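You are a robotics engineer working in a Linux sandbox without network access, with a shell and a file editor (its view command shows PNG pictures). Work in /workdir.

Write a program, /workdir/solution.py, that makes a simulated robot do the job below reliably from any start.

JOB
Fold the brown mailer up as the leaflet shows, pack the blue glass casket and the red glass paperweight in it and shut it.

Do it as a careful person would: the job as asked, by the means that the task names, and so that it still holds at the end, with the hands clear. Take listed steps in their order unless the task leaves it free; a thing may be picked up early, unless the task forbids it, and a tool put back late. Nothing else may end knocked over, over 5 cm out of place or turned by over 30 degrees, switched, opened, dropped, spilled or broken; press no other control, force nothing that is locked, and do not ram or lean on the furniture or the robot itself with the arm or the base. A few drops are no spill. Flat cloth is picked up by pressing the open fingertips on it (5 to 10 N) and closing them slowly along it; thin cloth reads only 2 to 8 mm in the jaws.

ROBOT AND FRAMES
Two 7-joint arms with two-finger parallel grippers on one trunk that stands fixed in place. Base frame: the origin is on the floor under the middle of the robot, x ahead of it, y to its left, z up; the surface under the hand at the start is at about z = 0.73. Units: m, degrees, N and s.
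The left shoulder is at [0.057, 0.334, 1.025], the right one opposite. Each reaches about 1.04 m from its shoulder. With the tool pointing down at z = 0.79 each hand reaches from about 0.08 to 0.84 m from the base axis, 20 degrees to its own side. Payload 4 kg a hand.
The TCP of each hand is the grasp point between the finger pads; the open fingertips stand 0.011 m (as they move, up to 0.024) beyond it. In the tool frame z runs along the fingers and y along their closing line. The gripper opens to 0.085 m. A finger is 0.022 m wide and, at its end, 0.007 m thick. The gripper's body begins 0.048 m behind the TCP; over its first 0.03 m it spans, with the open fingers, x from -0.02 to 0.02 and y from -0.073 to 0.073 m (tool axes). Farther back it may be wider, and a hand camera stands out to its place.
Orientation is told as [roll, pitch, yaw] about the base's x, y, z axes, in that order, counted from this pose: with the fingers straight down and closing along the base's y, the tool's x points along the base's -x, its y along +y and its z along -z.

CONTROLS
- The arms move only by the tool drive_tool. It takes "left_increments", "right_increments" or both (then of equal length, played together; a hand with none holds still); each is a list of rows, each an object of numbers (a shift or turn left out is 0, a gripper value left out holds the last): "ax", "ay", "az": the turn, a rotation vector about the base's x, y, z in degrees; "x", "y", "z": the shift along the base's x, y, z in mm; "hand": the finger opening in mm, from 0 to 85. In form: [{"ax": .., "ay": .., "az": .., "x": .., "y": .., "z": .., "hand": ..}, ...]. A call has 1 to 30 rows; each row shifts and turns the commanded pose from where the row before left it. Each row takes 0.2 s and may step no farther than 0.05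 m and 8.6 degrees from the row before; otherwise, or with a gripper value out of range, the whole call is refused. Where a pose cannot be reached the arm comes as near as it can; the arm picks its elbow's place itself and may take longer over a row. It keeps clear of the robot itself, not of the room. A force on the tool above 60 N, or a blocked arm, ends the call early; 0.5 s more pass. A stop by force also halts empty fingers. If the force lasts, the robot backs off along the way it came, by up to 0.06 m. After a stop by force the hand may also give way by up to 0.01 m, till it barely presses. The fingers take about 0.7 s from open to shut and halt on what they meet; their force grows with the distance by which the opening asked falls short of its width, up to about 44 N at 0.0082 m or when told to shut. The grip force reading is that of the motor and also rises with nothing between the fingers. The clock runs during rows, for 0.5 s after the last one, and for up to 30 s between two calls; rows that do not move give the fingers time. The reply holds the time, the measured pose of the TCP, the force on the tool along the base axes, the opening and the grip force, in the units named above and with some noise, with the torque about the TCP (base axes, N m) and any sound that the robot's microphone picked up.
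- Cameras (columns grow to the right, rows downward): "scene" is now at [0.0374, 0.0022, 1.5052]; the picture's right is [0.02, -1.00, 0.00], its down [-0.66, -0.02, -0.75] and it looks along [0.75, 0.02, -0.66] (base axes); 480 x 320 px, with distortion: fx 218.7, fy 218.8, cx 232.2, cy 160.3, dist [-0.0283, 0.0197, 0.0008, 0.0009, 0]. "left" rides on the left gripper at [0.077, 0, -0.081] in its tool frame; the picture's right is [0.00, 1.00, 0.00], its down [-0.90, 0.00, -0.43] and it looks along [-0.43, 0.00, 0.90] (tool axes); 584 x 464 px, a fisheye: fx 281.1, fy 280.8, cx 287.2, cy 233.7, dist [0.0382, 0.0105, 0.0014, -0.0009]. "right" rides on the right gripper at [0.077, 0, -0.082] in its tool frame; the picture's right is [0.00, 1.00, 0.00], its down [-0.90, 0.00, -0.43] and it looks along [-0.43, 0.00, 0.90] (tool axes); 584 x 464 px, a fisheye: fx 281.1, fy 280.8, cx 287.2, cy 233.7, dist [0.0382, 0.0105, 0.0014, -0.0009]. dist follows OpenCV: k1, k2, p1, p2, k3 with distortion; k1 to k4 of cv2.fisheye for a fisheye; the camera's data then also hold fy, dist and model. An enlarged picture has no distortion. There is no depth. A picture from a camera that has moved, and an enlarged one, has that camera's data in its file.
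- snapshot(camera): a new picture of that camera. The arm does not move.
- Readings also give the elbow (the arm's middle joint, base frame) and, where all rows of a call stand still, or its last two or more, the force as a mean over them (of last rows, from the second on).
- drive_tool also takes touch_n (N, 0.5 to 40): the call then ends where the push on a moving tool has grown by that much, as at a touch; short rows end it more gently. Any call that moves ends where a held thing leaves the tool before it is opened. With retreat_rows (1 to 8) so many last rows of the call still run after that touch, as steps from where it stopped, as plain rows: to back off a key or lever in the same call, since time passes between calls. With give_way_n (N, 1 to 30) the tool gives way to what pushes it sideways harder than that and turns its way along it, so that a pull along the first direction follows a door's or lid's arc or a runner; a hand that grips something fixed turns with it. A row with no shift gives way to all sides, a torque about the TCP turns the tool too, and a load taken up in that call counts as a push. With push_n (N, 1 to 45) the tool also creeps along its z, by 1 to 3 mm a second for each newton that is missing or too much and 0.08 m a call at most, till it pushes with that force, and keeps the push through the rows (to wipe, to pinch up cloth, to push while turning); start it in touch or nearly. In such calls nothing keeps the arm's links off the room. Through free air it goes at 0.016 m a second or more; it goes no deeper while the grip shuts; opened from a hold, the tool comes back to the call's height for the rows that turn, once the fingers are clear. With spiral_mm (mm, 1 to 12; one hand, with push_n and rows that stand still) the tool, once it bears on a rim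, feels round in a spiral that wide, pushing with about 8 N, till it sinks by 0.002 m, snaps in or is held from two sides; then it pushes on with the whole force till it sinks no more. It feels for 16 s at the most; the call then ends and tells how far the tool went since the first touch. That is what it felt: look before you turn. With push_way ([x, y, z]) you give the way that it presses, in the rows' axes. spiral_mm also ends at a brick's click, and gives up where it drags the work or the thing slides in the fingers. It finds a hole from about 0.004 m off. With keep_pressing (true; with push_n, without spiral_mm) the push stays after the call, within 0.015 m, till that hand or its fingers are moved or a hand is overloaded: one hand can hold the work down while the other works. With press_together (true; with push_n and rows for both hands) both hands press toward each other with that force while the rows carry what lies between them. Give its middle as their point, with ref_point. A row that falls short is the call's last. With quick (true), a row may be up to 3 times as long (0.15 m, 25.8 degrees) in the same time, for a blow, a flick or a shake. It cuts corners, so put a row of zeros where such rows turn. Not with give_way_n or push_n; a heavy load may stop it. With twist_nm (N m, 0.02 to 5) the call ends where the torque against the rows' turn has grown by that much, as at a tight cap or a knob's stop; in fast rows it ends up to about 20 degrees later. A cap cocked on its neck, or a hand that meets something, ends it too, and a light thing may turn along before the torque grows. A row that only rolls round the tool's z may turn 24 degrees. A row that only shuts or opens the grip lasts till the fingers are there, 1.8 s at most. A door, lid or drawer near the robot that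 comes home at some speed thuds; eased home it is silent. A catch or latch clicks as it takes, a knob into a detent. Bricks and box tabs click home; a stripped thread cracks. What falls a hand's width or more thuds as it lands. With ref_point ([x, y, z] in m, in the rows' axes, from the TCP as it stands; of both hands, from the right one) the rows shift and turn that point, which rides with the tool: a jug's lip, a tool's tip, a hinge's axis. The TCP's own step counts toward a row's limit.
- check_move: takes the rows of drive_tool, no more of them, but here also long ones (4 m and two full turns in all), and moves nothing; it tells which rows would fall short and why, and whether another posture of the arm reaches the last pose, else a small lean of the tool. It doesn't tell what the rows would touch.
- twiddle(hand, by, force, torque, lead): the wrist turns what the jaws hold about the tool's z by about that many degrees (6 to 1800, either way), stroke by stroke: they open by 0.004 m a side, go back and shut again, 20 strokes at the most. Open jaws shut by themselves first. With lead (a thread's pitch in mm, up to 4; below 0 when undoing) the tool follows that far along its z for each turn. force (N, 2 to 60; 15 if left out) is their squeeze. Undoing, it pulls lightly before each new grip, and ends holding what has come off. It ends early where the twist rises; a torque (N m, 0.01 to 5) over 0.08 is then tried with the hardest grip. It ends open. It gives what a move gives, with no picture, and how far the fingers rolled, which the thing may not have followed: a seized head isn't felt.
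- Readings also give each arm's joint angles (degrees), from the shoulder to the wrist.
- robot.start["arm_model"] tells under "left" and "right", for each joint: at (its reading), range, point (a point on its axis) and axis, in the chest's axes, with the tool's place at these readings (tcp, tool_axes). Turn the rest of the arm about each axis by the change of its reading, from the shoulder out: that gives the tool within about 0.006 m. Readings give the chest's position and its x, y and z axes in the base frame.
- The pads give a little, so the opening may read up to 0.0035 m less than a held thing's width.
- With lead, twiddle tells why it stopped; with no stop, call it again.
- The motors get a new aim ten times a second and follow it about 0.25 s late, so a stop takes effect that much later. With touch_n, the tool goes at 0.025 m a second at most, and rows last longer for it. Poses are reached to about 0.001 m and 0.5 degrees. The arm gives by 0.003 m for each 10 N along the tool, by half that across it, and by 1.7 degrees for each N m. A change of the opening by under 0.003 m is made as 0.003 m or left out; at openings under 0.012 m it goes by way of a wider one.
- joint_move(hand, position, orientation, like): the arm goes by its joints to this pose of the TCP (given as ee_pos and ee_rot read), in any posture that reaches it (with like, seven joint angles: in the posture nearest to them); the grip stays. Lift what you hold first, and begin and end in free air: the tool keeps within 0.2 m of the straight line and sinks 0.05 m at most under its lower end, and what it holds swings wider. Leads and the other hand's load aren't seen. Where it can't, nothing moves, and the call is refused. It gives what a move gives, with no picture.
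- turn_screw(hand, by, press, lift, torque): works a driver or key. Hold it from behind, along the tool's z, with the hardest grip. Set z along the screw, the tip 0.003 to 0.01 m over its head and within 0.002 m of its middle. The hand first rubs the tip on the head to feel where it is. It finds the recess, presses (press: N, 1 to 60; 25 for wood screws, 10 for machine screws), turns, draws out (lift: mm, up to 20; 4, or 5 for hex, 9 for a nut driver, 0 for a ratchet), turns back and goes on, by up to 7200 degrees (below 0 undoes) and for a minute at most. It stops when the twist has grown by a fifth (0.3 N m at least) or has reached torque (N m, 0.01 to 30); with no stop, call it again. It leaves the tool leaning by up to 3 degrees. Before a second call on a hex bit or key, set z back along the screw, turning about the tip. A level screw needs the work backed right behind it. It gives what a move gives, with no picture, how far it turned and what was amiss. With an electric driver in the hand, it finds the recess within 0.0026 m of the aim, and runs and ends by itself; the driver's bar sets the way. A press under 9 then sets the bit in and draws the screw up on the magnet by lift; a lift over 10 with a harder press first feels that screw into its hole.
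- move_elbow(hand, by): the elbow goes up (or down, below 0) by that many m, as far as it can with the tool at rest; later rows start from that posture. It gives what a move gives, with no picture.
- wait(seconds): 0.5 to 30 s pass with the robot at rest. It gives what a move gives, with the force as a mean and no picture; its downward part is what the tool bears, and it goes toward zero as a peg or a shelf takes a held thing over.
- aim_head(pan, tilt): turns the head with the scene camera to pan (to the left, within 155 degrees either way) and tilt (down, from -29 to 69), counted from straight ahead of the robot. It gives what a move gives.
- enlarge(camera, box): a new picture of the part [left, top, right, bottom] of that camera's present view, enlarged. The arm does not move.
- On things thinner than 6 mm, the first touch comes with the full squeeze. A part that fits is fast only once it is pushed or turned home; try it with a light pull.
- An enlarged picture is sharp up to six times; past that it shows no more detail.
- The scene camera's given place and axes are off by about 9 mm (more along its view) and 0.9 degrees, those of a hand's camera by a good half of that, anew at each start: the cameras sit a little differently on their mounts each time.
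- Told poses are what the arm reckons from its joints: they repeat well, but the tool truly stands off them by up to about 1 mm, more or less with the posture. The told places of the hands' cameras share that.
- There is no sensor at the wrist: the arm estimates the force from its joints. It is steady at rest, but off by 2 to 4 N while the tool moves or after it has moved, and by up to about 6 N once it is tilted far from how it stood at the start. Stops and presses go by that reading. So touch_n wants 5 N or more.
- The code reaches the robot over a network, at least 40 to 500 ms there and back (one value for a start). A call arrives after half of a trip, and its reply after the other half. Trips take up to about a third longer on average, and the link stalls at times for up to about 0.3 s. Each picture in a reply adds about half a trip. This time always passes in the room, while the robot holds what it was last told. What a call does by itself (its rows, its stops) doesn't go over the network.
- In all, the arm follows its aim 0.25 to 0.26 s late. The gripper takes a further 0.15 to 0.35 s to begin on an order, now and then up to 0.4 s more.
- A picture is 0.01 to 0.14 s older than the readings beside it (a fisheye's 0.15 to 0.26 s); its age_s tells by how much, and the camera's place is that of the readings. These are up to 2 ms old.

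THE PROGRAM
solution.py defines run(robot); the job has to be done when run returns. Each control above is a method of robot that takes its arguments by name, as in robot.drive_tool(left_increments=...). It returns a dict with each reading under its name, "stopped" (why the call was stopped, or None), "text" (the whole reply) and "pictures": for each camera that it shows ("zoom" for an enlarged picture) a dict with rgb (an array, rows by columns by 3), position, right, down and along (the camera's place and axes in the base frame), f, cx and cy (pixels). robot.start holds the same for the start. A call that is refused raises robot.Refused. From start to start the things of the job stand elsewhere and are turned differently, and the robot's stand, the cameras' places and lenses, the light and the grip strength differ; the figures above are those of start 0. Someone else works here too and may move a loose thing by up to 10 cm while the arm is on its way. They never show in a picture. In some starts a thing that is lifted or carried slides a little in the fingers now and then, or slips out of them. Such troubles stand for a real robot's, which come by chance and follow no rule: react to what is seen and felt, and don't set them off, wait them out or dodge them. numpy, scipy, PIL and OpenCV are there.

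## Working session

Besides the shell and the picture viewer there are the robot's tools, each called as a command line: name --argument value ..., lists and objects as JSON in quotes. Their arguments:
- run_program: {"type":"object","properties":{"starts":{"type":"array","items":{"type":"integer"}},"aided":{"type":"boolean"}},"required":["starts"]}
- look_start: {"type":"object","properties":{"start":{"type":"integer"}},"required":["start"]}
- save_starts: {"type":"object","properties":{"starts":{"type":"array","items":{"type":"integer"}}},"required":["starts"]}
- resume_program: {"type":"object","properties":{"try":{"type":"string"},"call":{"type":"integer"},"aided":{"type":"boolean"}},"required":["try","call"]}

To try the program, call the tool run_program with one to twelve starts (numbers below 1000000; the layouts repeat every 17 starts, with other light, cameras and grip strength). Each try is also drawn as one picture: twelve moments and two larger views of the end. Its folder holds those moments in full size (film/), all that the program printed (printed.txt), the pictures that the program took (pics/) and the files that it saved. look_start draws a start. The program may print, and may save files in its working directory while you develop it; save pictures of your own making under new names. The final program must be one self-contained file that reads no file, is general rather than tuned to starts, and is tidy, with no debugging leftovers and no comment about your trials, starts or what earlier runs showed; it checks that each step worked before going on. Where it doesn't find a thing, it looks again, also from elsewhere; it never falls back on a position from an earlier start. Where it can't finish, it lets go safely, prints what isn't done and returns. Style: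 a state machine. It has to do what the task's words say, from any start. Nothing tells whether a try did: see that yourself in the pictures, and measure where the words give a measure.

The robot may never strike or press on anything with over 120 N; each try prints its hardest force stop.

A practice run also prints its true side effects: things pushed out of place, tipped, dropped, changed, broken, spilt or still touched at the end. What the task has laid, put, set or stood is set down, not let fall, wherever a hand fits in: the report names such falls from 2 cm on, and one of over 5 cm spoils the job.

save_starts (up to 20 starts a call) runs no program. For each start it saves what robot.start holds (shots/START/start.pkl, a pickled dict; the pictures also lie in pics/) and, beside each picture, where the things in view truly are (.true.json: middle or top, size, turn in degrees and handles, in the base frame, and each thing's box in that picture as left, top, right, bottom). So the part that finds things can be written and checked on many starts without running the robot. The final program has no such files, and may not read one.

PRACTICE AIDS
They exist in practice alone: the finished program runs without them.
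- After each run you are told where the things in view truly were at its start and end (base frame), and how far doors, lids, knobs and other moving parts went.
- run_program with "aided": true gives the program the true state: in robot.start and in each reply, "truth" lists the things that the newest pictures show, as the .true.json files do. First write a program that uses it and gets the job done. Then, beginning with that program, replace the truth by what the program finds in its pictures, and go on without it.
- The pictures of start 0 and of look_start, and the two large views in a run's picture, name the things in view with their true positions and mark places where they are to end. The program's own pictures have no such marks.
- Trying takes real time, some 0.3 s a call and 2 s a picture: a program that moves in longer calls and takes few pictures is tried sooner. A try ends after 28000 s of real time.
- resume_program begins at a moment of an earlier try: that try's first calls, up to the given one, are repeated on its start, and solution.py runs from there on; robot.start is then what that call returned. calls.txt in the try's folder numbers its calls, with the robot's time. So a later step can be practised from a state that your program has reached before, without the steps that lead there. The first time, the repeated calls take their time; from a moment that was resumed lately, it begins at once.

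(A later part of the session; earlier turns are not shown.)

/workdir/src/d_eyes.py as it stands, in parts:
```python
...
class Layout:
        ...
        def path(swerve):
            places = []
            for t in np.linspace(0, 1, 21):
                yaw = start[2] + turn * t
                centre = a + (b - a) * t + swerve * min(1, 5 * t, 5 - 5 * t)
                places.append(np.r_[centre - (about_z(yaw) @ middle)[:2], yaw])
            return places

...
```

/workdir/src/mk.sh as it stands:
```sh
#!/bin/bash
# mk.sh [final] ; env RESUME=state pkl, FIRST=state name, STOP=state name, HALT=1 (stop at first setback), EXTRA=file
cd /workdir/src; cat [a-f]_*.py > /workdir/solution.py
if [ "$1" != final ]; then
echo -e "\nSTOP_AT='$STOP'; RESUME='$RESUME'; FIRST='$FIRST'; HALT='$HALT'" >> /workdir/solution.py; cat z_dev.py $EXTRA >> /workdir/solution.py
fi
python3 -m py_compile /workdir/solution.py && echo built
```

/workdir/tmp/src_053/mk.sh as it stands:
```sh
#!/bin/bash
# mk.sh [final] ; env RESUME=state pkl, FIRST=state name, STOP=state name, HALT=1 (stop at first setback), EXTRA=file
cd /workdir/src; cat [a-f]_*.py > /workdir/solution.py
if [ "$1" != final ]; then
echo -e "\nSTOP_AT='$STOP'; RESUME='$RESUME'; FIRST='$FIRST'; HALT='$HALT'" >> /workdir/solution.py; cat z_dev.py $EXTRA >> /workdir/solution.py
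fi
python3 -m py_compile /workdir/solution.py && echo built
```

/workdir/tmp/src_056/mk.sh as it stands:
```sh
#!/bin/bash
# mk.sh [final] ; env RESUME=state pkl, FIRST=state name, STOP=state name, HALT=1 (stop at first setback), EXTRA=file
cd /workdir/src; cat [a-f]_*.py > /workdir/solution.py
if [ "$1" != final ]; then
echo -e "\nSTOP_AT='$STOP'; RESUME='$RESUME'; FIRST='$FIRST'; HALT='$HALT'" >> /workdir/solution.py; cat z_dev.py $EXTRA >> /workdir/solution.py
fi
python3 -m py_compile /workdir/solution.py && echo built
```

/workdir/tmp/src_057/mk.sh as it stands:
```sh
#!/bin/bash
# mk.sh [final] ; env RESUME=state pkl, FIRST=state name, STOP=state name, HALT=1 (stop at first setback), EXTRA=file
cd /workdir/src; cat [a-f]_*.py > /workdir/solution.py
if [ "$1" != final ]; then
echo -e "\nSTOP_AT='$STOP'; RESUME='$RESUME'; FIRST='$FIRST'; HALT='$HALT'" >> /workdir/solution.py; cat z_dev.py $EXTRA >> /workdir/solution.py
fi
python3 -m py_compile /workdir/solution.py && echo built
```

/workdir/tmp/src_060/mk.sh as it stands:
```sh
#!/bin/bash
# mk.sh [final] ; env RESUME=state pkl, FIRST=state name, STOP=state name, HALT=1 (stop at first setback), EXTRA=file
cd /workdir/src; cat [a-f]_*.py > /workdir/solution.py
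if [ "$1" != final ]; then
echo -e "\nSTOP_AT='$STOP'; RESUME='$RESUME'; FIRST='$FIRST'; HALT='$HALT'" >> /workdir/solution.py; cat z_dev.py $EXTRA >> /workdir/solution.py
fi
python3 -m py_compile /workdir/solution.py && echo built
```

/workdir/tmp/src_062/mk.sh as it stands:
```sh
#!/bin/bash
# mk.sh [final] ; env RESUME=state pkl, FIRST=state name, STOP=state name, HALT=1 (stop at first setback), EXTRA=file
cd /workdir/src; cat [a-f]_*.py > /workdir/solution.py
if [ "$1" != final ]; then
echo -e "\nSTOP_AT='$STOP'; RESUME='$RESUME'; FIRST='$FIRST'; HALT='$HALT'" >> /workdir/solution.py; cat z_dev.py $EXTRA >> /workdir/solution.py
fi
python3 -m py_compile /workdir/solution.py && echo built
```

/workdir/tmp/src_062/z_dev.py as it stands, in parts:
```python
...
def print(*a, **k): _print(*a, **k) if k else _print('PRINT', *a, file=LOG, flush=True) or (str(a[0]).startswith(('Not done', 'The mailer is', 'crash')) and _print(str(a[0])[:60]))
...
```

View /workdir/runs/062_start110/film.png

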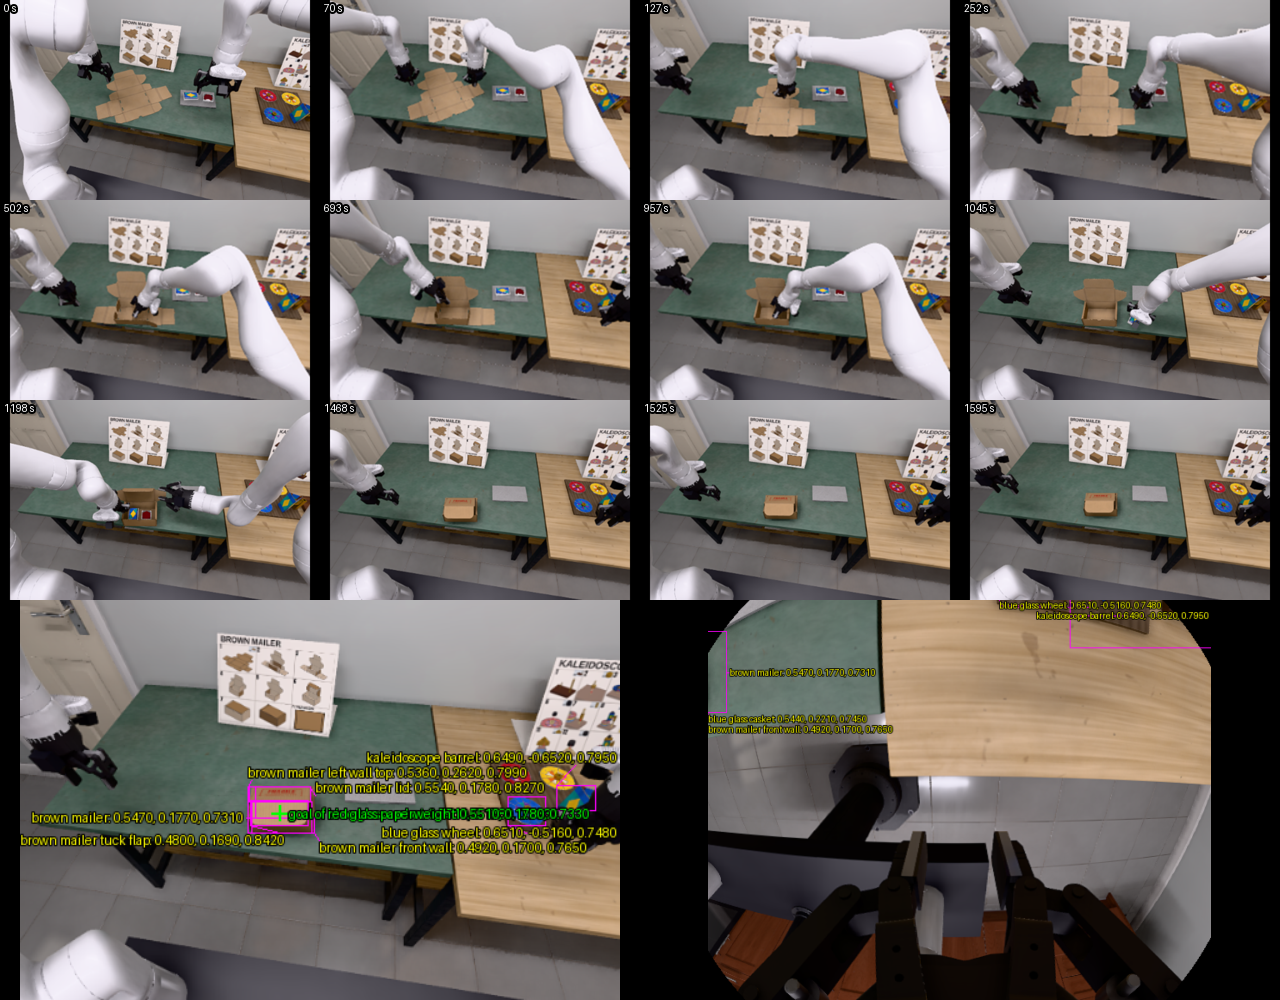

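```bash
cd /workdir; python3 - <<'E'
import cv2,numpy as np
d='runs/062_start110/pics/'
fs=['684_left','685_zoom','691_left','692_zoom','716_left','718_zoom','732_left','733_zoom']
import glob,os
print([os.path.basename(f) for f in sorted(glob.glob(d+'6[6-9]*png'))])
ims=[]
for f in fs:
    im=cv2.imread(d+f+'.png')
    if im is None: im=np.zeros((320,400,3),np.uint8)
    im=cv2.resize(im,(400,318)); cv2.putText(im,f,(5,15),0,.5,(0,255,255),1); ims.append(im)
cv2.imwrite('tmp/m.png',np.vstack([np.hstack(ims[:4]),np.hstack(ims[4:])]))
E
awk '/STATE shut the lid/,0' runs/060_start37/log.txt | cut -c1-150
```

```text
['662_left.png', '663_zoom.png', '677_left.png', '679_zoom.png', '684_right.png', '685_zoom.png', '686_scene.png', '691_left.png', '692_zoom.png']
STATE shut the lid call 610 try 1
  grab_wall:1158 1238 r[175 -55 157] F[0 1 2] w36 e93 q-34/25/48/82 
  grab_wall:1158 1240 r[83 -62 153] F[1 1 2] w36 e2 q-34/47/53/96 
  grab_wall:1158 1242 ELBOW r[83 -62 153] F[0 -1 2] w36 e2 q-11/31/45/108 
SEE 69 grab_wall:1158 at [474.9 185.1 -82. ] moved [-0.4 -0.3 -0.2] err [-1.1  1.1 -0. ] n=309 q=0.98 
  grab_wall:1159 1246 r[86 -24 48] F[2 -1 3] w10 e1 q-5/36/33/103 
  shut_lid:1670 1248 l[-298 -73 280] F[0 -1 -1] w0 e1 q18/-2/60/20 
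  shut_lid:1671 1252 l[-1 67 259] F[0 0 -1] w70 e1 q4/-2/74/-111 
SEE 70 shut_lid:1671 at [476.1 186.1 -81.3] moved [1.2 1.  0.8] err [0.1 1.1 0.7] n=285 q=0.98 
  shut_lid:1672 1257 l[-1 38 168] F[2 -1 3] w42 e1 q5/-3/59/-112 ba=90 li=4 tu=105
  shut_lid:1675 1259 l[0 20 158] F[-2 0 3] w42 e1 q5/-3/56/-113 li=12 tu=107
  release_wall:1164 1261 r[136 -55 133] F[-2 0 2] w36 e1 q-10/33/38/109 tR=89
  release_wall:1165 1268 r[226 -50 156] F[0 1 2] w36 e15 q23/-23/52/-18 
  release_wall:1165 1270 r[240 -50 160] F[0 0 2] w36 e0 q41/-35/61/-80 
  release_wall:1165 1272 ELBOW r[241 -50 160] F[1 1 0] w36 e2 q21/-24/56/-90 
  shut_lid:1677 1275 l[0 -10 123] F[0 0 2] w37 e1 q9/4/32/-125 li=38 tu=120 wL=88
  shut_lid:1679 1277 l[0 -13 117] F[0 -1 4] w46 e1 q11/6/27/-128 li=40 tu=115
  shut_lid:1680 1279 l[0 -23 90] F[3 -1 4] w44 e2 q21/12/13/-139 li=64 tu=112
  shut_lid:1684 1280 l[0 -24 83] F[0 0 3] w48 e1 q22/12/11/-139 li=70 tu=104
  shut_lid:1685 1283 l[0 -42 90] F[0 -1 -3] w76 e1 q0/0/38/-119 li=72
  shut_lid:1686 1286 l[1 -43 67] F[0 0 5] w78 e3 q0/0/34/-120 li=91 tu=88 wR=89
  shut_lid:1687 1291 
  shut_lid:1688 1294 l[1 -45 131] F[2 0 -3] w76 e1 q0/0/45/-120 
  check_shut:1692 1295 l[1 -44 215] F[0 1 -2] w76 e1 q0/0/60/-120 
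  check_shut:1692 1298 l[-21 -70 216] F[0 -1 -3] w76 e1 q-12/10/48/-42 
  check_shut:1692 1302 l[-300 -70 215] F[2 0 -2] w76 e0 q11/-5/45/24 
SEE 71 check_shut:1692 at [479.1 185.9 -80.6] moved [ 3.  -0.2  0.7] err [0.1 0.9 0.4] n=666 q=0.88 li=91/91
  withdraw:1192 1305 l[-301 -70 261] F[1 -1 -1] w76 e1 q11/-3/54/21 
  withdraw:1192 1307 JM l[-362 -20 256] F[0 -2 -2] w76 e80 q-22/7/67/24 
  withdraw:1192 1308 r[253 -56 239] F[2 0 2] w36 e1 q23/-20/68/-94 
  withdraw:1192 1309 r[253 -56 260] F[1 0 1] w36 e1 q23/-19/71/-95 
  withdraw:1192 1315 JM r[562 -193 247] F[-1 -1 1] w36 e334 q8/0/64/13 
PRINT The mailer is folded, packed and shut.[ WARN:0@0.009] global loadsave.cpp:275 findDecoder imread_('runs/062_start110/pics/684_left.png'): can't open/read file: check file path/integrity
```

View /workdir/tmp/m.png

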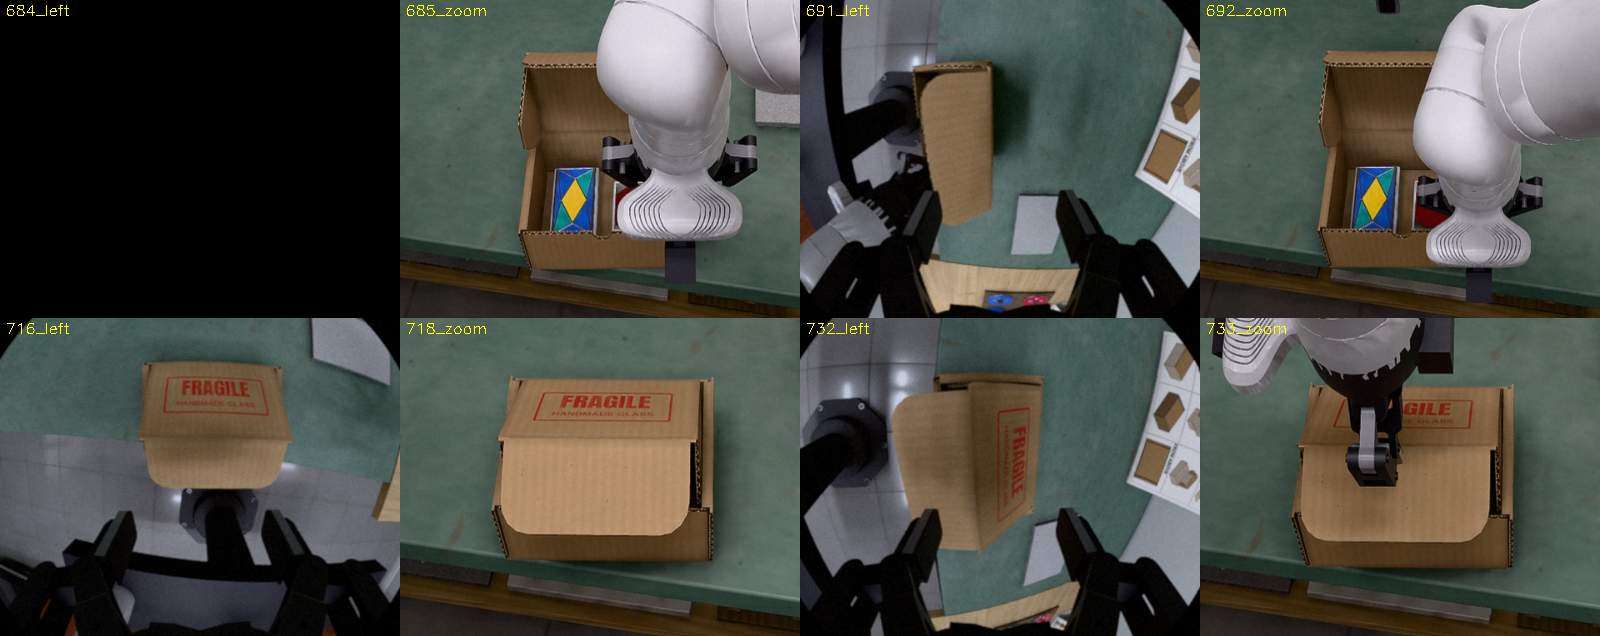

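```bash
cd /workdir; cp solution.py tmp/final_062.py; src/mk.sh
```

```text
built
```

run_program --starts '[110,59,61,63,65]' --aided true

```text
start 110: the program ran to its end; ended at 1390 s after 654 calls; force stops 0; side effects: none; picture: runs/063_start110/film.png
truly, at the start (base frame, m): brown mailer middle [0.593, 0.281, 0.731], turned -57.0 degrees; blue glass casket middle [0.686, -0.049, 0.752], turned 11.0 degrees; brown mailer inside top [0.597, 0.283, 0.733], turned -57.0 degrees; red glass paperweight middle [0.695, -0.154, 0.75], turned -91.0 degrees; brown mailer left wall top middle [0.506, 0.414, 0.731], turned to 0.0 degrees (shut 90.0, open 0.0); brown mailer left outer wall middle [0.526, 0.383, 0.731], turned to -0.0 degrees (shut 90.0, open 0.0); brown mailer left inner wall middle [0.486, 0.445, 0.731], turned to 0.0 degrees (shut 90.0, open 0.0); brown mailer left front ear middle [0.459, 0.324, 0.731], turned to -0.0 degrees (shut 90.0, open 0.0); brown mailer left back ear middle [0.608, 0.422, 0.731], turned to 0.0 degrees (shut 90.0, open 0.0); brown mailer front wall middle [0.518, 0.231, 0.731], turned to 0.0 degrees (shut 90.0, open 0.0); brown mailer back wall middle [0.669, 0.33, 0.731], turned to -0.0 degrees (shut 90.0, open 0.0); brown mailer left lid wing middle [0.687, 0.464, 0.731], turned to 0.0 degrees (shut 90.0, open 0.0); brown mailer lid middle [0.744, 0.379, 0.731], turned to -0.0 degrees (shut 90.0, open 0.0); brown mailer right front ear middle [0.579, 0.14, 0.731], turned to -0.0 degrees (shut 90.0, open 0.0); brown mailer right outer wall middle [0.661, 0.178, 0.731], turned to -0.0 degrees (shut 90.0, open 0.0); brown mailer right back ear middle [0.728, 0.237, 0.731], turned to 0.0 degrees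 (shut 90.0, open 0.0)
truly, at the end (base frame, m): brown mailer middle [0.489, 0.164, 0.731], turned -82.0 degrees; brown mailer inside top [0.493, 0.165, 0.733], turned -82.0 degrees; brown mailer left wall top middle [0.477, 0.249, 0.799], turned to 91.7 degrees (shut 90.0, open 0.0); brown mailer left outer wall middle [0.476, 0.252, 0.766], turned to 89.6 degrees (shut 90.0, open 0.0); brown mailer left front ear middle [0.446, 0.244, 0.764], turned to 89.5 degrees (shut 90.0, open 0.0); brown mailer left lid wing middle [0.48, 0.241, 0.772], turned to 89.1 degrees (shut 90.0, open 0.0); brown mailer left inner wall middle [0.477, 0.245, 0.766], turned to 87.7 degrees (shut 90.0, open 0.0); blue glass wheel middle [0.651, -0.516, 0.748], turned 90.0 degrees; kaleidoscope barrel middle [0.649, -0.652, 0.795], turned -82.0 degrees; brown mailer lid middle [0.49, 0.164, 0.797], turned to 91.4 degrees (shut 90.0, open 0.0)
truly, parts that move: brown mailer left wall top turns from 90 (shut) to 0 (open) degrees: 0 at the start, -0.2 to 99.3 on the way, 91.7 at the end; brown mailer left outer wall turns from 90 (shut) to 0 (open) degrees: -0 at the start, -0 to 90.4 on the way, 89.6 at the end; brown mailer left inner wall turns from 90 (shut) to 0 (open) degrees: 0 at the start, 0 to 108.8 on the way, 87.7 at the end; brown mailer left front ear turns from 90 (shut) to 0 (open) degrees: -0 at the start, -29.1 to 148.1 on the way, 89.5 at the end; brown mailer left back ear turns from 90 (shut) to 0 (open) degrees: 0 at the start, -28.4 to 146.9 on the way, 89.5 at the end; brown mailer front wall turns from 90 (shut) to 0 (open) degrees: 0 at the start, -0.1 to 149 on the way, 89.3 at the end; brown mailer back wall turns from 90 (shut) to 0 (open) degrees: -0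 at the start, -0 to 148.6 on the way, 91 at the end; brown mailer left lid wing turns from 90 (shut) to 0 (open) degrees: 0 at the start, -9.5 to 150.2 on the way, 89.1 at the end
The mailer is folded, packed and shut.

start 59: the program ran to its end; ended at 1398 s after 652 calls; force stops 0; side effects: none; picture: runs/063_start59/film.png
truly, at the start (base frame, m): brown mailer middle [0.593, 0.281, 0.731], turned -57.0 degrees; blue glass casket middle [0.686, -0.049, 0.752], turned 11.0 degrees; brown mailer inside top [0.597, 0.283, 0.733], turned -57.0 degrees; red glass paperweight middle [0.695, -0.154, 0.75], turned -91.0 degrees; brown mailer left outer wall middle [0.526, 0.383, 0.731], turned to -0.0 degrees (shut 90.0, open 0.0); brown mailer left front ear middle [0.459, 0.324, 0.731], turned to -0.0 degrees (shut 90.0, open 0.0); brown mailer left wall top middle [0.506, 0.414, 0.731], turned to 0.0 degrees (shut 90.0, open 0.0); brown mailer front wall middle [0.518, 0.231, 0.731], turned to 0.0 degrees (shut 90.0, open 0.0); brown mailer left back ear middle [0.608, 0.422, 0.731], turned to 0.0 degrees (shut 90.0, open 0.0); brown mailer left inner wall middle [0.486, 0.445, 0.731], turned to 0.0 degrees (shut 90.0, open 0.0); brown mailer back wall middle [0.669, 0.33, 0.731], turned to -0.0 degrees (shut 90.0, open 0.0); brown mailer right front ear middle [0.579, 0.14, 0.731], turned to -0.0 degrees (shut 90.0, open 0.0); brown mailer right outer wall middle [0.661, 0.178, 0.731], turned to -0.0 degrees (shut 90.0, open 0.0); brown mailer left lid wing middle [0.687, 0.464, 0.731], turned to 0.0 degrees (shut 90.0, open 0.0); order board middle [0.69, -0.094, 0.735], turned 5.0 degrees; brown mailer lid middle [0.744, 0.379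, 0.731], turned to -0.0 degrees (shut 90.0, open 0.0)
truly, at the end (base frame, m): brown mailer middle [0.49, 0.166, 0.731], turned -82.0 degrees; brown mailer inside top [0.494, 0.167, 0.733], turned -82.0 degrees; brown mailer left wall top middle [0.479, 0.251, 0.799], turned to 91.9 degrees (shut 90.0, open 0.0); brown mailer left outer wall middle [0.478, 0.254, 0.766], turned to 89.6 degrees (shut 90.0, open 0.0); brown mailer left lid wing middle [0.481, 0.243, 0.772], turned to 89.1 degrees (shut 90.0, open 0.0); brown mailer left inner wall middle [0.479, 0.247, 0.766], turned to 87.5 degrees (shut 90.0, open 0.0); blue glass wheel middle [0.651, -0.516, 0.748], turned 90.0 degrees; kaleidoscope barrel middle [0.649, -0.652, 0.795], turned -82.0 degrees; brown mailer lid middle [0.491, 0.166, 0.797], turned to 91.5 degrees (shut 90.0, open 0.0); brown mailer front wall middle [0.434, 0.158, 0.765], turned to 89.4 degrees (shut 90.0, open 0.0); brown mailer tuck flap middle [0.437, 0.159, 0.764], turned to 88.2 degrees (shut 90.0, open 0.0)
truly, parts that move: brown mailer left outer wall turns from 90 (shut) to 0 (open) degrees: -0 at the start, -0 to 90.4 on the way, 89.6 at the end; brown mailer left front ear turns from 90 (shut) to 0 (open) degrees: -0 at the start, -29.6 to 150 on the way, 89.5 at the end; brown mailer left wall top turns from 90 (shut) to 0 (open) degrees: 0 at the start, -0.1 to 99.3 on the way, 91.9 at the end; brown mailer front wall turns from 90 (shut) to 0 (open) degrees: 0 at the start, -0.1 to 149.1 on the way, 89.4 at the end; brown mailer left back ear turns from 90 (shut) to 0 (open) degrees: 0 at the start, -31.3 to 143.9 on the way, 89.5 at the end; brown mailer left inner wall turns from 90 (shut) to 0 (open) degrees: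 0 at the start, 0 to 110.8 on the way, 87.5 at the end; brown mailer back wall turns from 90 (shut) to 0 (open) degrees: -0 at the start, -0 to 149.3 on the way, 91 at the end; brown mailer right front ear turns from 90 (shut) to 0 (open) degrees: -0 at the start, -29.6 to 150.2 on the way, 89.5 at the end
The mailer is folded, packed and shut.

start 61: the program ran to its end; ended at 1390 s after 630 calls; force stops 1, the hardest at 60 N; side effects: none; picture: runs/063_start61/film.png
truly, at the start (base frame, m): brown mailer middle [0.472, 0.171, 0.731], turned -88.0 degrees; blue glass casket middle [0.527, -0.222, 0.752], turned 30.0 degrees; brown mailer inside top [0.476, 0.171, 0.733], turned -88.0 degrees; red glass paperweight middle [0.57, -0.318, 0.75], turned -72.0 degrees; order board middle [0.546, -0.263, 0.735], turned 24.0 degrees; brown mailer front wall middle [0.382, 0.167, 0.731], turned to 0.0 degrees (shut 90.0, open 0.0); brown mailer right front ear middle [0.387, 0.057, 0.731], turned to -0.0 degrees (shut 90.0, open 0.0); brown mailer right outer wall middle [0.477, 0.049, 0.731], turned to -0.0 degrees (shut 90.0, open 0.0); brown mailer back wall middle [0.563, 0.175, 0.731], turned to -0.0 degrees (shut 90.0, open 0.0); brown mailer left front ear middle [0.378, 0.277, 0.731], turned to -0.0 degrees (shut 90.0, open 0.0); brown mailer left outer wall middle [0.467, 0.293, 0.731], turned to -0.0 degrees (shut 90.0, open 0.0); brown mailer right wall top middle [0.479, 0.011, 0.731], turned to 0.0 degrees (shut 90.0, open 0.0); brown mailer right back ear middle [0.566, 0.065, 0.731], turned to 0.0 degrees (shut 90.0, open 0.0); brown mailer left back ear middle [0.556, 0.285, 0.731], turned to 0.0 degrees (shut 90.0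, open 0.0); brown mailer left wall top middle [0.465, 0.331, 0.731], turned to 0.0 degrees (shut 90.0, open 0.0); brown mailer right inner wall middle [0.48, -0.025, 0.731], turned to 0.0 degrees (shut 90.0, open 0.0)
truly, at the end (base frame, m): brown mailer middle [0.481, 0.135, 0.731], turned -82.0 degrees; order board middle [0.546, -0.263, 0.735], turned 24.0 degrees; brown mailer left wall top middle [0.47, 0.219, 0.799], turned to 91.5 degrees (shut 90.0, open 0.0); brown mailer left outer wall middle [0.469, 0.223, 0.766], turned to 89.6 degrees (shut 90.0, open 0.0); brown mailer left front ear middle [0.438, 0.215, 0.764], turned to 89.5 degrees (shut 90.0, open 0.0); brown mailer left lid wing middle [0.472, 0.212, 0.772], turned to 89.1 degrees (shut 90.0, open 0.0); brown mailer left inner wall middle [0.47, 0.216, 0.766], turned to 87.9 degrees (shut 90.0, open 0.0); blue glass wheel middle [0.551, -0.716, 0.748], turned 90.0 degrees
truly, parts that move: brown mailer front wall turns from 90 (shut) to 0 (open) degrees: 0 at the start, 0 to 149.3 on the way, 89.3 at the end; brown mailer right front ear turns from 90 (shut) to 0 (open) degrees: -0 at the start, -30.3 to 149.6 on the way, 89.5 at the end; brown mailer right outer wall turns from 90 (shut) to 0 (open) degrees: -0 at the start, -0.7 to 91.1 on the way, 89.6 at the end; brown mailer back wall turns from 90 (shut) to 0 (open) degrees: -0 at the start, -0 to 149.4 on the way, 91.1 at the end; brown mailer left front ear turns from 90 (shut) to 0 (open) degrees: -0 at the start, -30.3 to 146.2 on the way, 89.5 at the end; brown mailer left outer wall turns from 90 (shut) to 0 (open) degrees: -0 at the start, -0 to 90.4 on the way, 89.6 at the end; brown mailer right wall top turns from 90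 (shut) to 0 (open) degrees: 0 at the start, -1.1 to 93.3 on the way, 88.9 at the end; brown mailer right back ear turns from 90 (shut) to 0 (open) degrees: 0 at the start, -31.6 to 147.2 on the way, 89.5 at the end
The mailer is folded, packed and shut.

start 63: the program ran to its end; ended at 1341 s after 635 calls; force stops 0; side effects: none; picture: runs/063_start63/film.png
truly, at the start (base frame, m): brown mailer middle [0.455, 0.184, 0.731], turned -91.0 degrees; blue glass casket middle [0.563, -0.207, 0.752], turned -166.0 degrees; brown mailer inside top [0.459, 0.184, 0.733], turned -91.0 degrees; red glass paperweight middle [0.549, -0.103, 0.75], turned 92.0 degrees; brown mailer back wall middle [0.545, 0.183, 0.731], turned to -0.0 degrees (shut 90.0, open 0.0); brown mailer left back ear middle [0.545, 0.293, 0.731], turned to 0.0 degrees (shut 90.0, open 0.0); brown mailer left outer wall middle [0.456, 0.307, 0.731], turned to -0.0 degrees (shut 90.0, open 0.0); brown mailer left wall top middle [0.457, 0.344, 0.731], turned to 0.0 degrees (shut 90.0, open 0.0); brown mailer front wall middle [0.364, 0.186, 0.731], turned to 0.0 degrees (shut 90.0, open 0.0); brown mailer lid middle [0.634, 0.182, 0.731], turned to -0.0 degrees (shut 90.0, open 0.0); brown mailer right back ear middle [0.542, 0.073, 0.731], turned to 0.0 degrees (shut 90.0, open 0.0); brown mailer left lid wing middle [0.635, 0.284, 0.731], turned to 0.0 degrees (shut 90.0, open 0.0); brown mailer left front ear middle [0.367, 0.296, 0.731], turned to -0.0 degrees (shut 90.0, open 0.0); brown mailer right outer wall middle [0.453, 0.062, 0.731], turned to -0.0 degrees (shut 90.0, open 0.0); brown mailer right inner wall middle [0.452, -0.012, 0.731], turned to 0.0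 degrees (shut 90.0, open 0.0); brown mailer left inner wall middle [0.457, 0.381, 0.731], turned to 0.0 degrees (shut 90.0, open 0.0)
truly, at the end (base frame, m): brown mailer middle [0.482, 0.136, 0.731], turned -83.0 degrees; blue glass wheel middle [0.501, -0.566, 0.748], turned 90.0 degrees; kaleidoscope barrel middle [0.499, -0.702, 0.795], turned -82.0 degrees; brown mailer left wall top middle [0.471, 0.22, 0.799], turned to 91.6 degrees (shut 90.0, open 0.0); order board middle [0.557, -0.162, 0.735], turned -172.0 degrees; brown mailer left outer wall middle [0.471, 0.224, 0.766], turned to 89.6 degrees (shut 90.0, open 0.0); wheel board middle [0.573, -0.63, 0.741], turned -90.0 degrees; brown mailer left front ear middle [0.44, 0.216, 0.764], turned to 89.5 degrees (shut 90.0, open 0.0); red glass wheel middle [0.645, -0.566, 0.748], turned 170.0 degrees; brown mailer left lid wing middle [0.474, 0.213, 0.772], turned to 89.1 degrees (shut 90.0, open 0.0); brown mailer left inner wall middle [0.472, 0.217, 0.766], turned to 87.8 degrees (shut 90.0, open 0.0)
truly, parts that move: brown mailer back wall turns from 90 (shut) to 0 (open) degrees: -0 at the start, -0 to 149.9 on the way, 91.1 at the end; brown mailer left back ear turns from 90 (shut) to 0 (open) degrees: 0 at the start, -33.8 to 147.8 on the way, 89.5 at the end; brown mailer left outer wall turns from 90 (shut) to 0 (open) degrees: -0 at the start, -0 to 90.4 on the way, 89.6 at the end; brown mailer left wall top turns from 90 (shut) to 0 (open) degrees: 0 at the start, -0.5 to 99.3 on the way, 91.6 at the end; brown mailer front wall turns from 90 (shut) to 0 (open) degrees: 0 at the start, 0 to 149.3 on the way, 89.3 at the end; brown mailer lid turns from 90 (shut) to 0 (open) degrees: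 -0 at the start, -3.4 to 91.4 on the way, 91.4 at the end; brown mailer right back ear turns from 90 (shut) to 0 (open) degrees: 0 at the start, -33.8 to 145.3 on the way, 89.5 at the end; brown mailer left lid wing turns from 90 (shut) to 0 (open) degrees: 0 at the start, -9.8 to 150.4 on the way, 89.1 at the end
The mailer is folded, packed and shut.

start 65: the program ran to its end; ended at 767 s after 390 calls; force stops 0; side effects: none; picture: runs/063_start65/film.png
truly, at the start (base frame, m): brown mailer middle [0.399, 0.079, 0.731], turned -58.0 degrees; blue glass casket middle [0.539, -0.22, 0.752], turned -71.0 degrees; brown mailer inside top [0.403, 0.081, 0.733], turned -58.0 degrees; red glass paperweight middle [0.437, -0.245, 0.75], turned -173.0 degrees; brown mailer lid middle [0.551, 0.175, 0.731], turned to -0.0 degrees (shut 90.0, open 0.0); brown mailer back wall middle [0.476, 0.127, 0.731], turned to -0.0 degrees (shut 90.0, open 0.0); brown mailer left lid wing middle [0.496, 0.261, 0.731], turned to 0.0 degrees (shut 90.0, open 0.0); brown mailer left back ear middle [0.415, 0.219, 0.731], turned to 0.0 degrees (shut 90.0, open 0.0); brown mailer tuck flap middle [0.623, 0.22, 0.731], turned to -0.0 degrees (shut 90.0, open 0.0); brown mailer right lid wing middle [0.605, 0.088, 0.731], turned to 0.0 degrees (shut 90.0, open 0.0); brown mailer right back ear middle [0.533, 0.033, 0.731], turned to 0.0 degrees (shut 90.0, open 0.0); brown mailer left outer wall middle [0.333, 0.182, 0.731], turned to -0.0 degrees (shut 90.0, open 0.0); order board middle [0.495, -0.231, 0.735], turned -77.0 degrees; brown mailer left wall top middle [0.313, 0.213, 0.731], turned to -0.0 degrees (shut 90.0, open 0.0); brown mailer right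 outer wall middle [0.465, -0.025, 0.731], turned to -0.0 degrees (shut 90.0, open 0.0); brown mailer left inner wall middle [0.294, 0.244, 0.731], turned to 0.0 degrees (shut 90.0, open 0.0)
truly, at the end (base frame, m): brown mailer middle [0.455, 0.222, 0.731], turned -88.0 degrees; blue glass casket middle [0.539, -0.22, 0.752], turned -71.0 degrees; brown mailer inside top [0.459, 0.222, 0.733], turned -88.0 degrees; red glass paperweight middle [0.437, -0.245, 0.75], turned -173.0 degrees; brown mailer left inner wall middle [0.447, 0.418, 0.732], turned to 0.0 degrees (shut 90.0, open 0.0); brown mailer left lid wing middle [0.549, 0.327, 0.847], turned to 1.7 degrees (shut 90.0, open 0.0); brown mailer left wall top middle [0.448, 0.381, 0.732], turned to 0.1 degrees (shut 90.0, open 0.0); brown mailer left front ear middle [0.409, 0.306, 0.77], turned to 87.4 degrees (shut 90.0, open 0.0); order board middle [0.495, -0.231, 0.735], turned -77.0 degrees; brown mailer left outer wall middle [0.45, 0.344, 0.732], turned to 0.0 degrees (shut 90.0, open 0.0); brown mailer left back ear middle [0.495, 0.311, 0.771], turned to 84.0 degrees (shut 90.0, open 0.0); brown mailer tuck flap middle [0.584, 0.227, 0.926], turned to 0.1 degrees (shut 90.0, open 0.0); brown mailer lid middle [0.554, 0.225, 0.847], turned to -0.2 degrees (shut 90.0, open 0.0); brown mailer front wall middle [0.388, 0.219, 0.764], turned to 73.3 degrees (shut 90.0, open 0.0); brown mailer back wall middle [0.523, 0.224, 0.764], turned to 69.6 degrees (shut 90.0, open 0.0); blue glass wheel middle [0.501, -0.716, 0.748], turned 90.0 degrees
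truly, parts that move: brown mailer lid turns from 90 (shut) to 0 (open) degrees: -0 at the start, -0.9 to 1.1 on the way, -0.2 at the end; brown mailer back wall turns from 90 (shut) to 0 (open) degrees: -0 at the start, -0 to 149.8 on the way, 69.6 at the end; brown mailer left lid wing turns from 90 (shut) to 0 (open) degrees: 0 at the start, -9.2 to 61.5 on the way, 1.7 at the end; brown mailer left back ear turns from 90 (shut) to 0 (open) degrees: 0 at the start, -33 to 146.5 on the way, 84 at the end; brown mailer tuck flap turns from 90 (shut) to 0 (open) degrees: -0 at the start, -0 to 0.1 on the way, 0.1 at the end; brown mailer right lid wing turns from 90 (shut) to 0 (open) degrees: 0 at the start, 0 to 0.1 on the way, 0.1 at the end; brown mailer right back ear turns from 90 (shut) to 0 (open) degrees: 0 at the start, -33 to 0.1 on the way, -13.5 at the end; brown mailer left outer wall turns from 90 (shut) to 0 (open) degrees: -0 at the start, -0 to 0.1 on the way, 0 at the end
Not done: fold the left ears, fold the right ears, square th
```

```bash
cd /workdir; python3 tmp/sum.py 063; awk '/STATE fold the left ears call .* try 1/,/try 3/' runs/063_start65/log.txt | cut -c1-210 | grep -v withdraw | head -70
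```

```text
063_start59 | last shut the lid call 614 try 1 | err p90 [3.1 1.1 0.5] max [5.7 1.8 1.3] qmin 0.79 | The mailer is folded, packed and s
063_start61 | last shut the lid call 592 try 1 | err p90 [1.6 1.8 0.4] max [2.3 2.6 0.9] qmin 0.82 | The mailer is folded, packed and s
   c333 roll the right side in roll_in ('stopped in row 2 (left hand): the force on the tool passed its limit at 60 N (the readings are from after the stop); 
063_start63 | last shut the lid call 597 try 1 | err p90 [1.1 2.7 0.4] max [1.5 3.7 0.5] qmin 0.81 | The mailer is folded, packed and s
   c29 lay the blank square check_square ('the blank does not yet lie square')
063_start65 | last fold the left ears call 349 try 4 | err p90 [1.3 1.4 1.1] max [2.8 3.  1.2] qmin 0.84 | Not done: fold the left ears, fold
   c30 lay the blank square check_square ('the blank does not yet lie square')
   c230 fold the left ears check_ears ('an ear still stands out')
   c269 fold the left ears check_ears ('an ear still stands out')
   c309 fold the left ears check_ears ('an ear still stands out')
   c349 fold the left ears check_ears ('an ear still stands out')
063_start110 | last shut the lid call 617 try 1 | err p90 [1.6 1.2 0.8] max [2.8 1.7 1.2] qmin 0.71 | The mailer is folded, packed and s
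STATE fold the left ears call 230 try 1
  hold:1115 448 r[10 -13 134] F[-2 0 -1] w0 e2 q6/-32/44/-127 
SEE 22 hold:1115 at [451.7 217.1 -87. ] moved [ 0.4 -0.2  0.2] err [-0.3 -0.9  1. ] n=275 q=0.88 
  hold:1116 452 r[0 -4 11] F[-2 1 0] w0 e1 q2/-37/31/-119 
  hold:1119 454 r[-1 -2 6] F[7 -4 26] w0 e5 q1/-37/30/-118 
  hold:1119 456 r[-1 -2 6] F[2 0 26] w0 e0 q0/-38/29/-117 
  fold_ears:1401 458 l[-169 100 98] F[-2 -2 -3] w0 e1 q0/-42/89/42 
SEE 23 fold_ears:1401 at [452.7 218.2 -87.1] moved [ 1.   1.1 -0.1] err [-0.3 -0.8  0.9] n=288 q=0.97 
  fold_ears:1402 461 l[-115 79 27] F[-2 -2 -1] w0 e1 q-1/-35/89/48 beL=-10
  fold_ears:1403 465 l[-52 28 25] F[-3 -1 -2] w0 e1 q-14/-67/49/91 ba=80 beL=146
  fold_ears:1404 470 
  fold_ears:1406 472 l[-182 27 47] F[-2 -1 -3] w0 e0 q-4/-44/73/70 beL=84
  fold_ears:1401 474 l[-172 -100 98] F[-1 -1 -3] w0 e1 q0/-38/70/79 
SEE 24 fold_ears:1401 at [452.9 218.4 -87. ] moved [0.2 0.2 0.1] err [-0.1 -0.6  1. ] n=245 q=0.96 
  fold_ears:1402 478 l[-120 -80 29] F[-2 -1 -3] w0 e1 q-5/-46/57/85 
  fold_ears:1403 482 l[-57 -30 26] F[-3 0 -5] w0 e1 q-6/-45/61/70 fr=80 feL=150
  fold_ears:1404 486 
  fold_ears:1406 490 l[-181 -27 46] F[-2 -2 -4] w0 e1 q-2/-37/74/69 feL=86
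  fold_ears:1409 493 l[-240 -50 160] F[1 -1 -3] w0 e0 q33/-23/57/-43 
  fold_ears:1409 495 ELBOW l[-240 -50 160] F[0 -1 -1] w0 e1 q12/-15/55/-51 
  unhold:1124 496 r[1 -6 19] F[-1 1 -2] w0 e22 q2/-37/32/-119 
  unhold:1125 497 r[43 -7 110] F[-2 0 -1] w0 e1 q5/-35/40/-121 
  unhold:1126 500 r[240 -49 159] F[-3 1 0] w0 e1 q11/-17/50/-108 
  check_ears:1414 501 l[-241 -49 216] F[1 0 -3] w0 e1 q13/-13/64/-55 
  check_ears:1414 505 l[-21 -70 216] F[-1 -1 -2] w0 e1 q-15/6/48/-27 
  check_ears:1414 509 l[-301 -71 215] F[0 0 -2] w0 e2 q12/-9/49/40 
SEE 25 check_ears:1414 at [452.1 218.2 -87.2] moved [-0.8 -0.2 -0.2] err [ 0.1 -0.8  0.8] n=418 q=0.94 ba=79/78 beL=85/84 fr=74/80 feL=17/86
FAIL fold the left ears check_ears Setback('an ear still stands out')
PRINT fold the left ears: an ear still stands out
STATE fold the left ears call 269 try 2
  hold:1115 527 r[9 -13 136] F[-3 1 -2] w0 e2 q-1/-24/42/-133 
SEE 26 hold:1115 at [452.  218.1 -87. ] moved [-0.1 -0.1  0.2] err [ 0.  -0.9  1. ] n=256 q=0.87 feL=17/86
  hold:1116 530 r[-1 -3 11] F[-2 2 -2] w0 e1 q-4/-28/29/-125 
  hold:1119 532 r[-2 -2 6] F[5 -5 25] w0 e6 q-5/-28/28/-124 
  hold:1119 534 r[-2 -2 6] F[3 -2 26] w0 e0 q-5/-28/27/-124 
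  fold_ears:1401 536 l[-169 100 98] F[-3 -1 -4] w0 e1 q-29/-20/79/28 
  fold_ears:1401 538 ELBOW l[-169 100 98] F[-3 0 -3] w0 e1 q-7/-37/86/39 
SEE 27 fold_ears:1401 at [453.3 219.3 -87.2] moved [ 1.3  1.2 -0.2] err [ 0.3 -0.7  0.8] n=274 q=0.97 feL=17/86
  fold_ears:1402 541 l[-115 79 27] F[-1 0 -2] w0 e1 q-7/-31/88/45 
  fold_ears:1403 546 l[-52 28 25] F[-3 -3 -3] w0 e1 q-22/-61/44/86 ba=75 beL=144
  fold_ears:1404 550 
  fold_ears:1406 554 l[-182 28 46] F[-3 0 -3] w0 e1 q-10/-40/70/66 beL=84
  fold_ears:1401 556 l[-172 -100 99] F[-2 -1 -3] w0 e0 q-8/-34/67/74 
SEE 28 fold_ears:1401 at [453.4 219.5 -86.9] moved [0.1 0.3 0.2] err [-0.6 -0.5  1.1] n=244 q=0.87 feL=17/86
  fold_ears:1402 559 l[-121 -80 29] F[-2 -1 -3] w0 e2 q-11/-41/53/80 
  fold_ears:1403 564 l[-56 -30 26] F[-2 -1 -3] w0 e1 q-13/-41/58/66 fr=76 feL=148
  fold_ears:1404 569 
  fold_ears:1406 571 l[-182 -27 47] F[-1 0 -3] w0 e1 q-8/-33/72/65 feL=88
  fold_ears:1409 575 l[-241 -50 159] F[-1 0 -2] w0 e1 q25/-20/56/-46 
  fold_ears:1409 576 ELBOW l[-240 -50 160] F[-1 -1 -2] w0 e1 q25/-20/56/-46 
  unhold:1124 577 r[1 -4 20] F[0 1 -3] w0 e21 q-4/-28/30/-125 
  unhold:1125 578 r[44 -7 111] F[-2 1 -2] w0 e1 q-2/-27/37/-126 
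  unhold:1126 580 r[240 -50 160] F[-2 0 -2] w0 e1 q1/-12/49/-113 
  check_ears:1414 581 l[-240 -50 216] F[-1 1 -2] w0 e1 q26/-16/65/-51 
  check_ears:1414 586 l[-20 -70 215] F[0 3 -2] w0 e0 q-4/5/48/-26 
  check_ears:1414 590 l[-299 -70 215] F[0 -2 -2] w0 e1 q23/-10/49/41 
SEE 29 check_ears:1414 at [452.9 219.  -87.2] moved [-0.6 -0.5 -0.2] err [-0.1 -1.   0.8] n=412 q=0.93 ba=75/75 beL=85/84 fr=62/76 feL=25/87
FAIL fold the left ears check_ears Setback('an ear still stands out')
PRINT fold the left ears: an ear still stands out
STATE fold the left ears call 309 try 3
```

```bash
cd /workdir; grep -n -B6 -A6 "60 N\|above" runs/063_start61/log.txt | cut -c1-230 | head -40; awk '/STATE fold the left wing/,0' runs/063_start110/log.txt | grep "SEE\|shut_lid" | cut -c1-150
```

```text
274-  drop_tabs:1519 759 r[87 2 43] F[10 -6 15] w10 e12 q28/-6/31/-50 iR=101 tR=80 | 90.4 79.7 100.6 tab u82.1 z2.2 g13 w9.6 heard: click, click
275-  drop_tabs:1523 761 r[85 2 35] F[1 0 0] w14 e1 q28/-6/30/-50 ba=88 | 89.7 79.9 99.4 tab u80.9 z2.2 g0 w14.0
276-  roll_in:1501 763 r[86 -24 98] F[1 0 -2] w26 e0 q30/-4/37/-51 | 89.7 79.9 99.4 tab u80.9 z2.2 g0 w26.0
277-  seat_tabs:1530 765 r[83 3 101] F[0 -1 0] w0 e1 q31/-3/46/-51 | 89.7 79.9 99.4 tab u80.9 z2.2 g24 w0.0
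278-  seat_tabs:1532 767 r[83 5 85] F[1 -2 0] w0 e1 q31/-3/44/-52 | 89.7 79.9 99.4 tab u80.9 z2.2 g23 w0.0
279-  seat_tabs:1534 770 r[80 5 73] F[2 -1 5] w0 e16 q31/-3/42/-53 iR=86 tR=93 | 90.2 93.3 86.4 tab u81.3 z0.6 g23 w0.0 STOP stopped in row 11 (right hand): the force on the tool changed by as much as was asked; the
280:  seat_tabs:1535 771 r[80 6 74] F[1 1 0] w0 e28 q31/-3/42/-53 | 89.6 92.9 86.5 tab u80.9 z0.7 g24 w0.0 STOP stopped in row 2 (left hand): the force on the tool passed its limit at 60 N (the readings stops so far: 1, the hardes
281:FAIL roll the right side in roll_in Setback('stopped in row 2 (left hand): the force on the tool passed its limit at 60 N (the readings are from after the stop); the commanded pose is now the measured one')
282:PRINT roll the right side in: stopped in row 2 (left hand): the force on the tool passed its limit at 60 N (the readings are from after the stop); the commanded pose is now the measured one
283:  withdraw:1205 772 r[73 -26 148] F[2 -1 -3] w0 e1 q33/-1/51/-54 stops so far: 1, the hardest at 60 N
284:  withdraw:1205 775 r[74 -27 258] F[1 0 1] w0 e2 q33/1/67/-52 stops so far: 1, the hardest at 60 N
285:  withdraw:1205 780 JM r[604 -111 246] F[1 1 0] w0 e538 q6/0/64/13 stops so far: 1, the hardest at 60 N
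286:  let_go:1187 782 l[-2 1 40] F[2 -1 0] w0 e1 q6/-54/36/-56 stops so far: 1, the hardest at 60 N
287:  withdraw:1205 783 l[-35 -1 114] F[1 -2 1] w0 e1 q12/-43/47/-65 stops so far: 1, the hardest at 60 N
288:  withdraw:1205 785 l[-35 -2 259] F[2 -2 1] w0 e1 q17/-31/68/-84 stops so far: 1, the hardest at 60 N
289:  withdraw:1205 792 JM l[-334 -41 246] F[2 -1 1] w0 e291 q-21/6/67/25 stops so far: 1, the hardest at 60 N
290:  check_side_home:1542 795 l[-21 -70 215] F[1 -1 1] w0 e1 q-38/11/48/-34 stops so far: 1, the hardest at 60 N
291:  check_side_home:1542 796 ELBOW l[-21 -70 215] F[1 -1 1] w0 e1 q-38/11/48/-34 stops so far: 1, the hardest at 60 N
292:  check_side_home:1542 800 l[-298 -70 215] F[2 0 2] w0 e2 q-18/-3/48/32 stops so far: 1, the hardest at 60 N
293-SEE 38 check_side_home:1542 at [459.7 206.9 -87.9] moved [ 0.8 -2.  -0.9] err [-2.3  0.9  0.1] n=436 q=0.89 oR=90/90
294-STATE lift the left side call 367 try 1
295:  hold:1115 807 r[11 -12 136] F[1 -1 -2] w0 e2 q-1/-25/41/-132 stops so far: 1, the hardest at 60 N
296-SEE 39 hold:1115 at [462.6 207.1 -87.1] moved [2.9 0.2 0.8] err [0.6 1.1 0.9] n=251 q=0.87 
297:  hold:1116 812 r[-1 -5 12] F[1 -2 -1] w0 e2 q-5/-28/30/-124 stops so far: 1, the hardest at 60 N
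298:  hold:1119 814 r[-3 -3 7] F[9 -9 26] w0 e5 q-5/-29/29/-123 stops so far: 1, the hardest at 60 N
299:  hold:1119 816 r[-3 -3 7] F[3 -2 26] w0 e1 q-6/-29/26/-122 stops so far: 1, the hardest at 60 N
300:  pry:1161 820 l[-250 0 131] F[1 0 2] w0 e1 q-2/15/45/-94 stops so far: 1, the hardest at 60 N
301-SEE 40 pry:1161 at [461.6 208.4 -87.7] moved [-1.   1.3 -0.6] err [-1.4  1.4  0.3] n=225 q=0.85 
302:  pry:1162 824 l[-250 -1 1] F[1 0 5] w0 e1 q3/19/24/-99 stops so far: 1, the hardest at 60 N
303:  pry:1163 827 l[-225 -1 43] F[-8 -1 4] w0 e5 q1/19/31/-102 iL=23 tL=14 stops so far: 1, the hardest at 60 N
304:  pry:1165 830 l[-249 0 0] F[1 0 2] w0 e1 q-8/12/27/-85 iL=6 tL=-0 stops so far: 1, the hardest at 60 N
305:  pry:1166 833 l[-220 0 39] F[-5 -1 3] w0 e4 q-10/12/32/-89 iL=30 tL=14 stops so far: 1, the hardest at 60 N
306:  lift_side:1450 838 l[-41 2 93] F[-1 -1 2] w0 e2 q-31/-10/25/-79 iL=55 oL=90 stops so far: 1, the hardest at 60 N
307:  lift_side:1451 842 stops so far: 1, the hardest at 60 N
308:  lift_side:1453 845 l[-198 1 131] F[1 0 1] w0 e1 q-23/-3/45/-71 iL=30 oL=48 stops so far: 1, the hardest at 60 N
309-SEE 41 check_side_up:1457 at [461.5 207.5 -87.7] moved [-0.1 -0.9  0. ] err [-1.5  1.5  0.3] n=211 q=0.90 iL=23/30 oL=48/48 tL=10/13
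310-STATE crease the left side call 388 try 1
311:  hold:1119 850 r[-1 -3 7] F[3 0 25] w0 e1 q-6/-29/26/-122 stops so far: 1, the hardest at 60 N
312:  crease_top:1463 852 l[-163 -2 74] F[1 -2 2] w0 e1 q-37/-18/60/-36 tL=1 stops so far: 1, the hardest at 60 N
313:  crease_top:1463 854 ELBOW l[-162 -2 74] F[1 -2 1] w0 e1 q-11/-40/70/-17 stops so far: 1, the hardest at 60 N
SEE 66 grab_wall:1171 at [485.8 166.  -80.8] moved [ 1.2 -0.7 -0.1] err [-0.2 -1.   0.2] n=256 q=0.81 
SEE 67 fold_wing:1687 at [485.1 165.8 -80.7] moved [-0.7 -0.1  0.2] err [-0.9 -0.2  0.3] n=253 q=0.99 
SEE 68 check_wing_in:1700 at [485.4 164.9 -80.9] moved [ 0.3 -0.9 -0.2] err [-0.6 -1.1  0.1] n=341 q=0.95 wL=87/87
SEE 69 grab_wall:1171 at [486.9 164.4 -82.1] moved [ 1.5 -0.5 -1.3] err [ 0.9 -1.6 -1.1] n=246 q=0.84 
  shut_lid:1709 1321 l[-299 -79 280] F[1 0 1] w0 e1 q26/0/60/13 
  shut_lid:1710 1326 l[-1 68 262] F[1 -1 1] w70 e2 q18/-9/77/-108 
SEE 70 shut_lid:1710 at [487.3 164.2 -81.2] moved [ 0.4 -0.2  0.9] err [-0.7 -0.8  0.8] n=268 q=0.92 
  shut_lid:1711 1331 l[0 37 169] F[0 0 4] w43 e2 q17/-10/61/-108 li=4 tu=102
  shut_lid:1714 1333 l[0 19 159] F[2 1 5] w42 e1 q17/-10/58/-109 ba=91 li=13 tu=105
  shut_lid:1716 1349 l[0 -12 125] F[1 -1 6] w44 e2 q21/-5/34/-118 li=37 tu=110
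  shut_lid:1718 1351 l[0 -14 117] F[1 -2 5] w44 e2 q22/-3/28/-120 li=42 tu=114 wR=88
  shut_lid:1719 1353 l[1 -24 90] F[1 -2 5] w44 e2 q27/-1/15/-127 li=65 tu=106 wL=89
  shut_lid:1723 1354 l[1 -26 83] F[3 0 4] w47 e1 q27/-1/13/-127 li=71 tu=104
  shut_lid:1724 1358 l[1 -42 89] F[1 0 1] w76 e1 q12/-10/40/-112 li=73
  shut_lid:1725 1360 l[1 -43 67] F[0 0 7] w77 e3 q11/-11/36/-112 li=91 tu=88
  shut_lid:1726 1366 
  shut_lid:1727 1368 l[1 -46 131] F[1 -1 0] w76 e1 q14/-8/47/-114 
SEE 71 check_shut:1731 at [486.2 163.2 -81.3] moved [-1.1 -1.  -0.1] err [-2.8 -0.8  0.7] n=241 q=0.81 li=90/91
```

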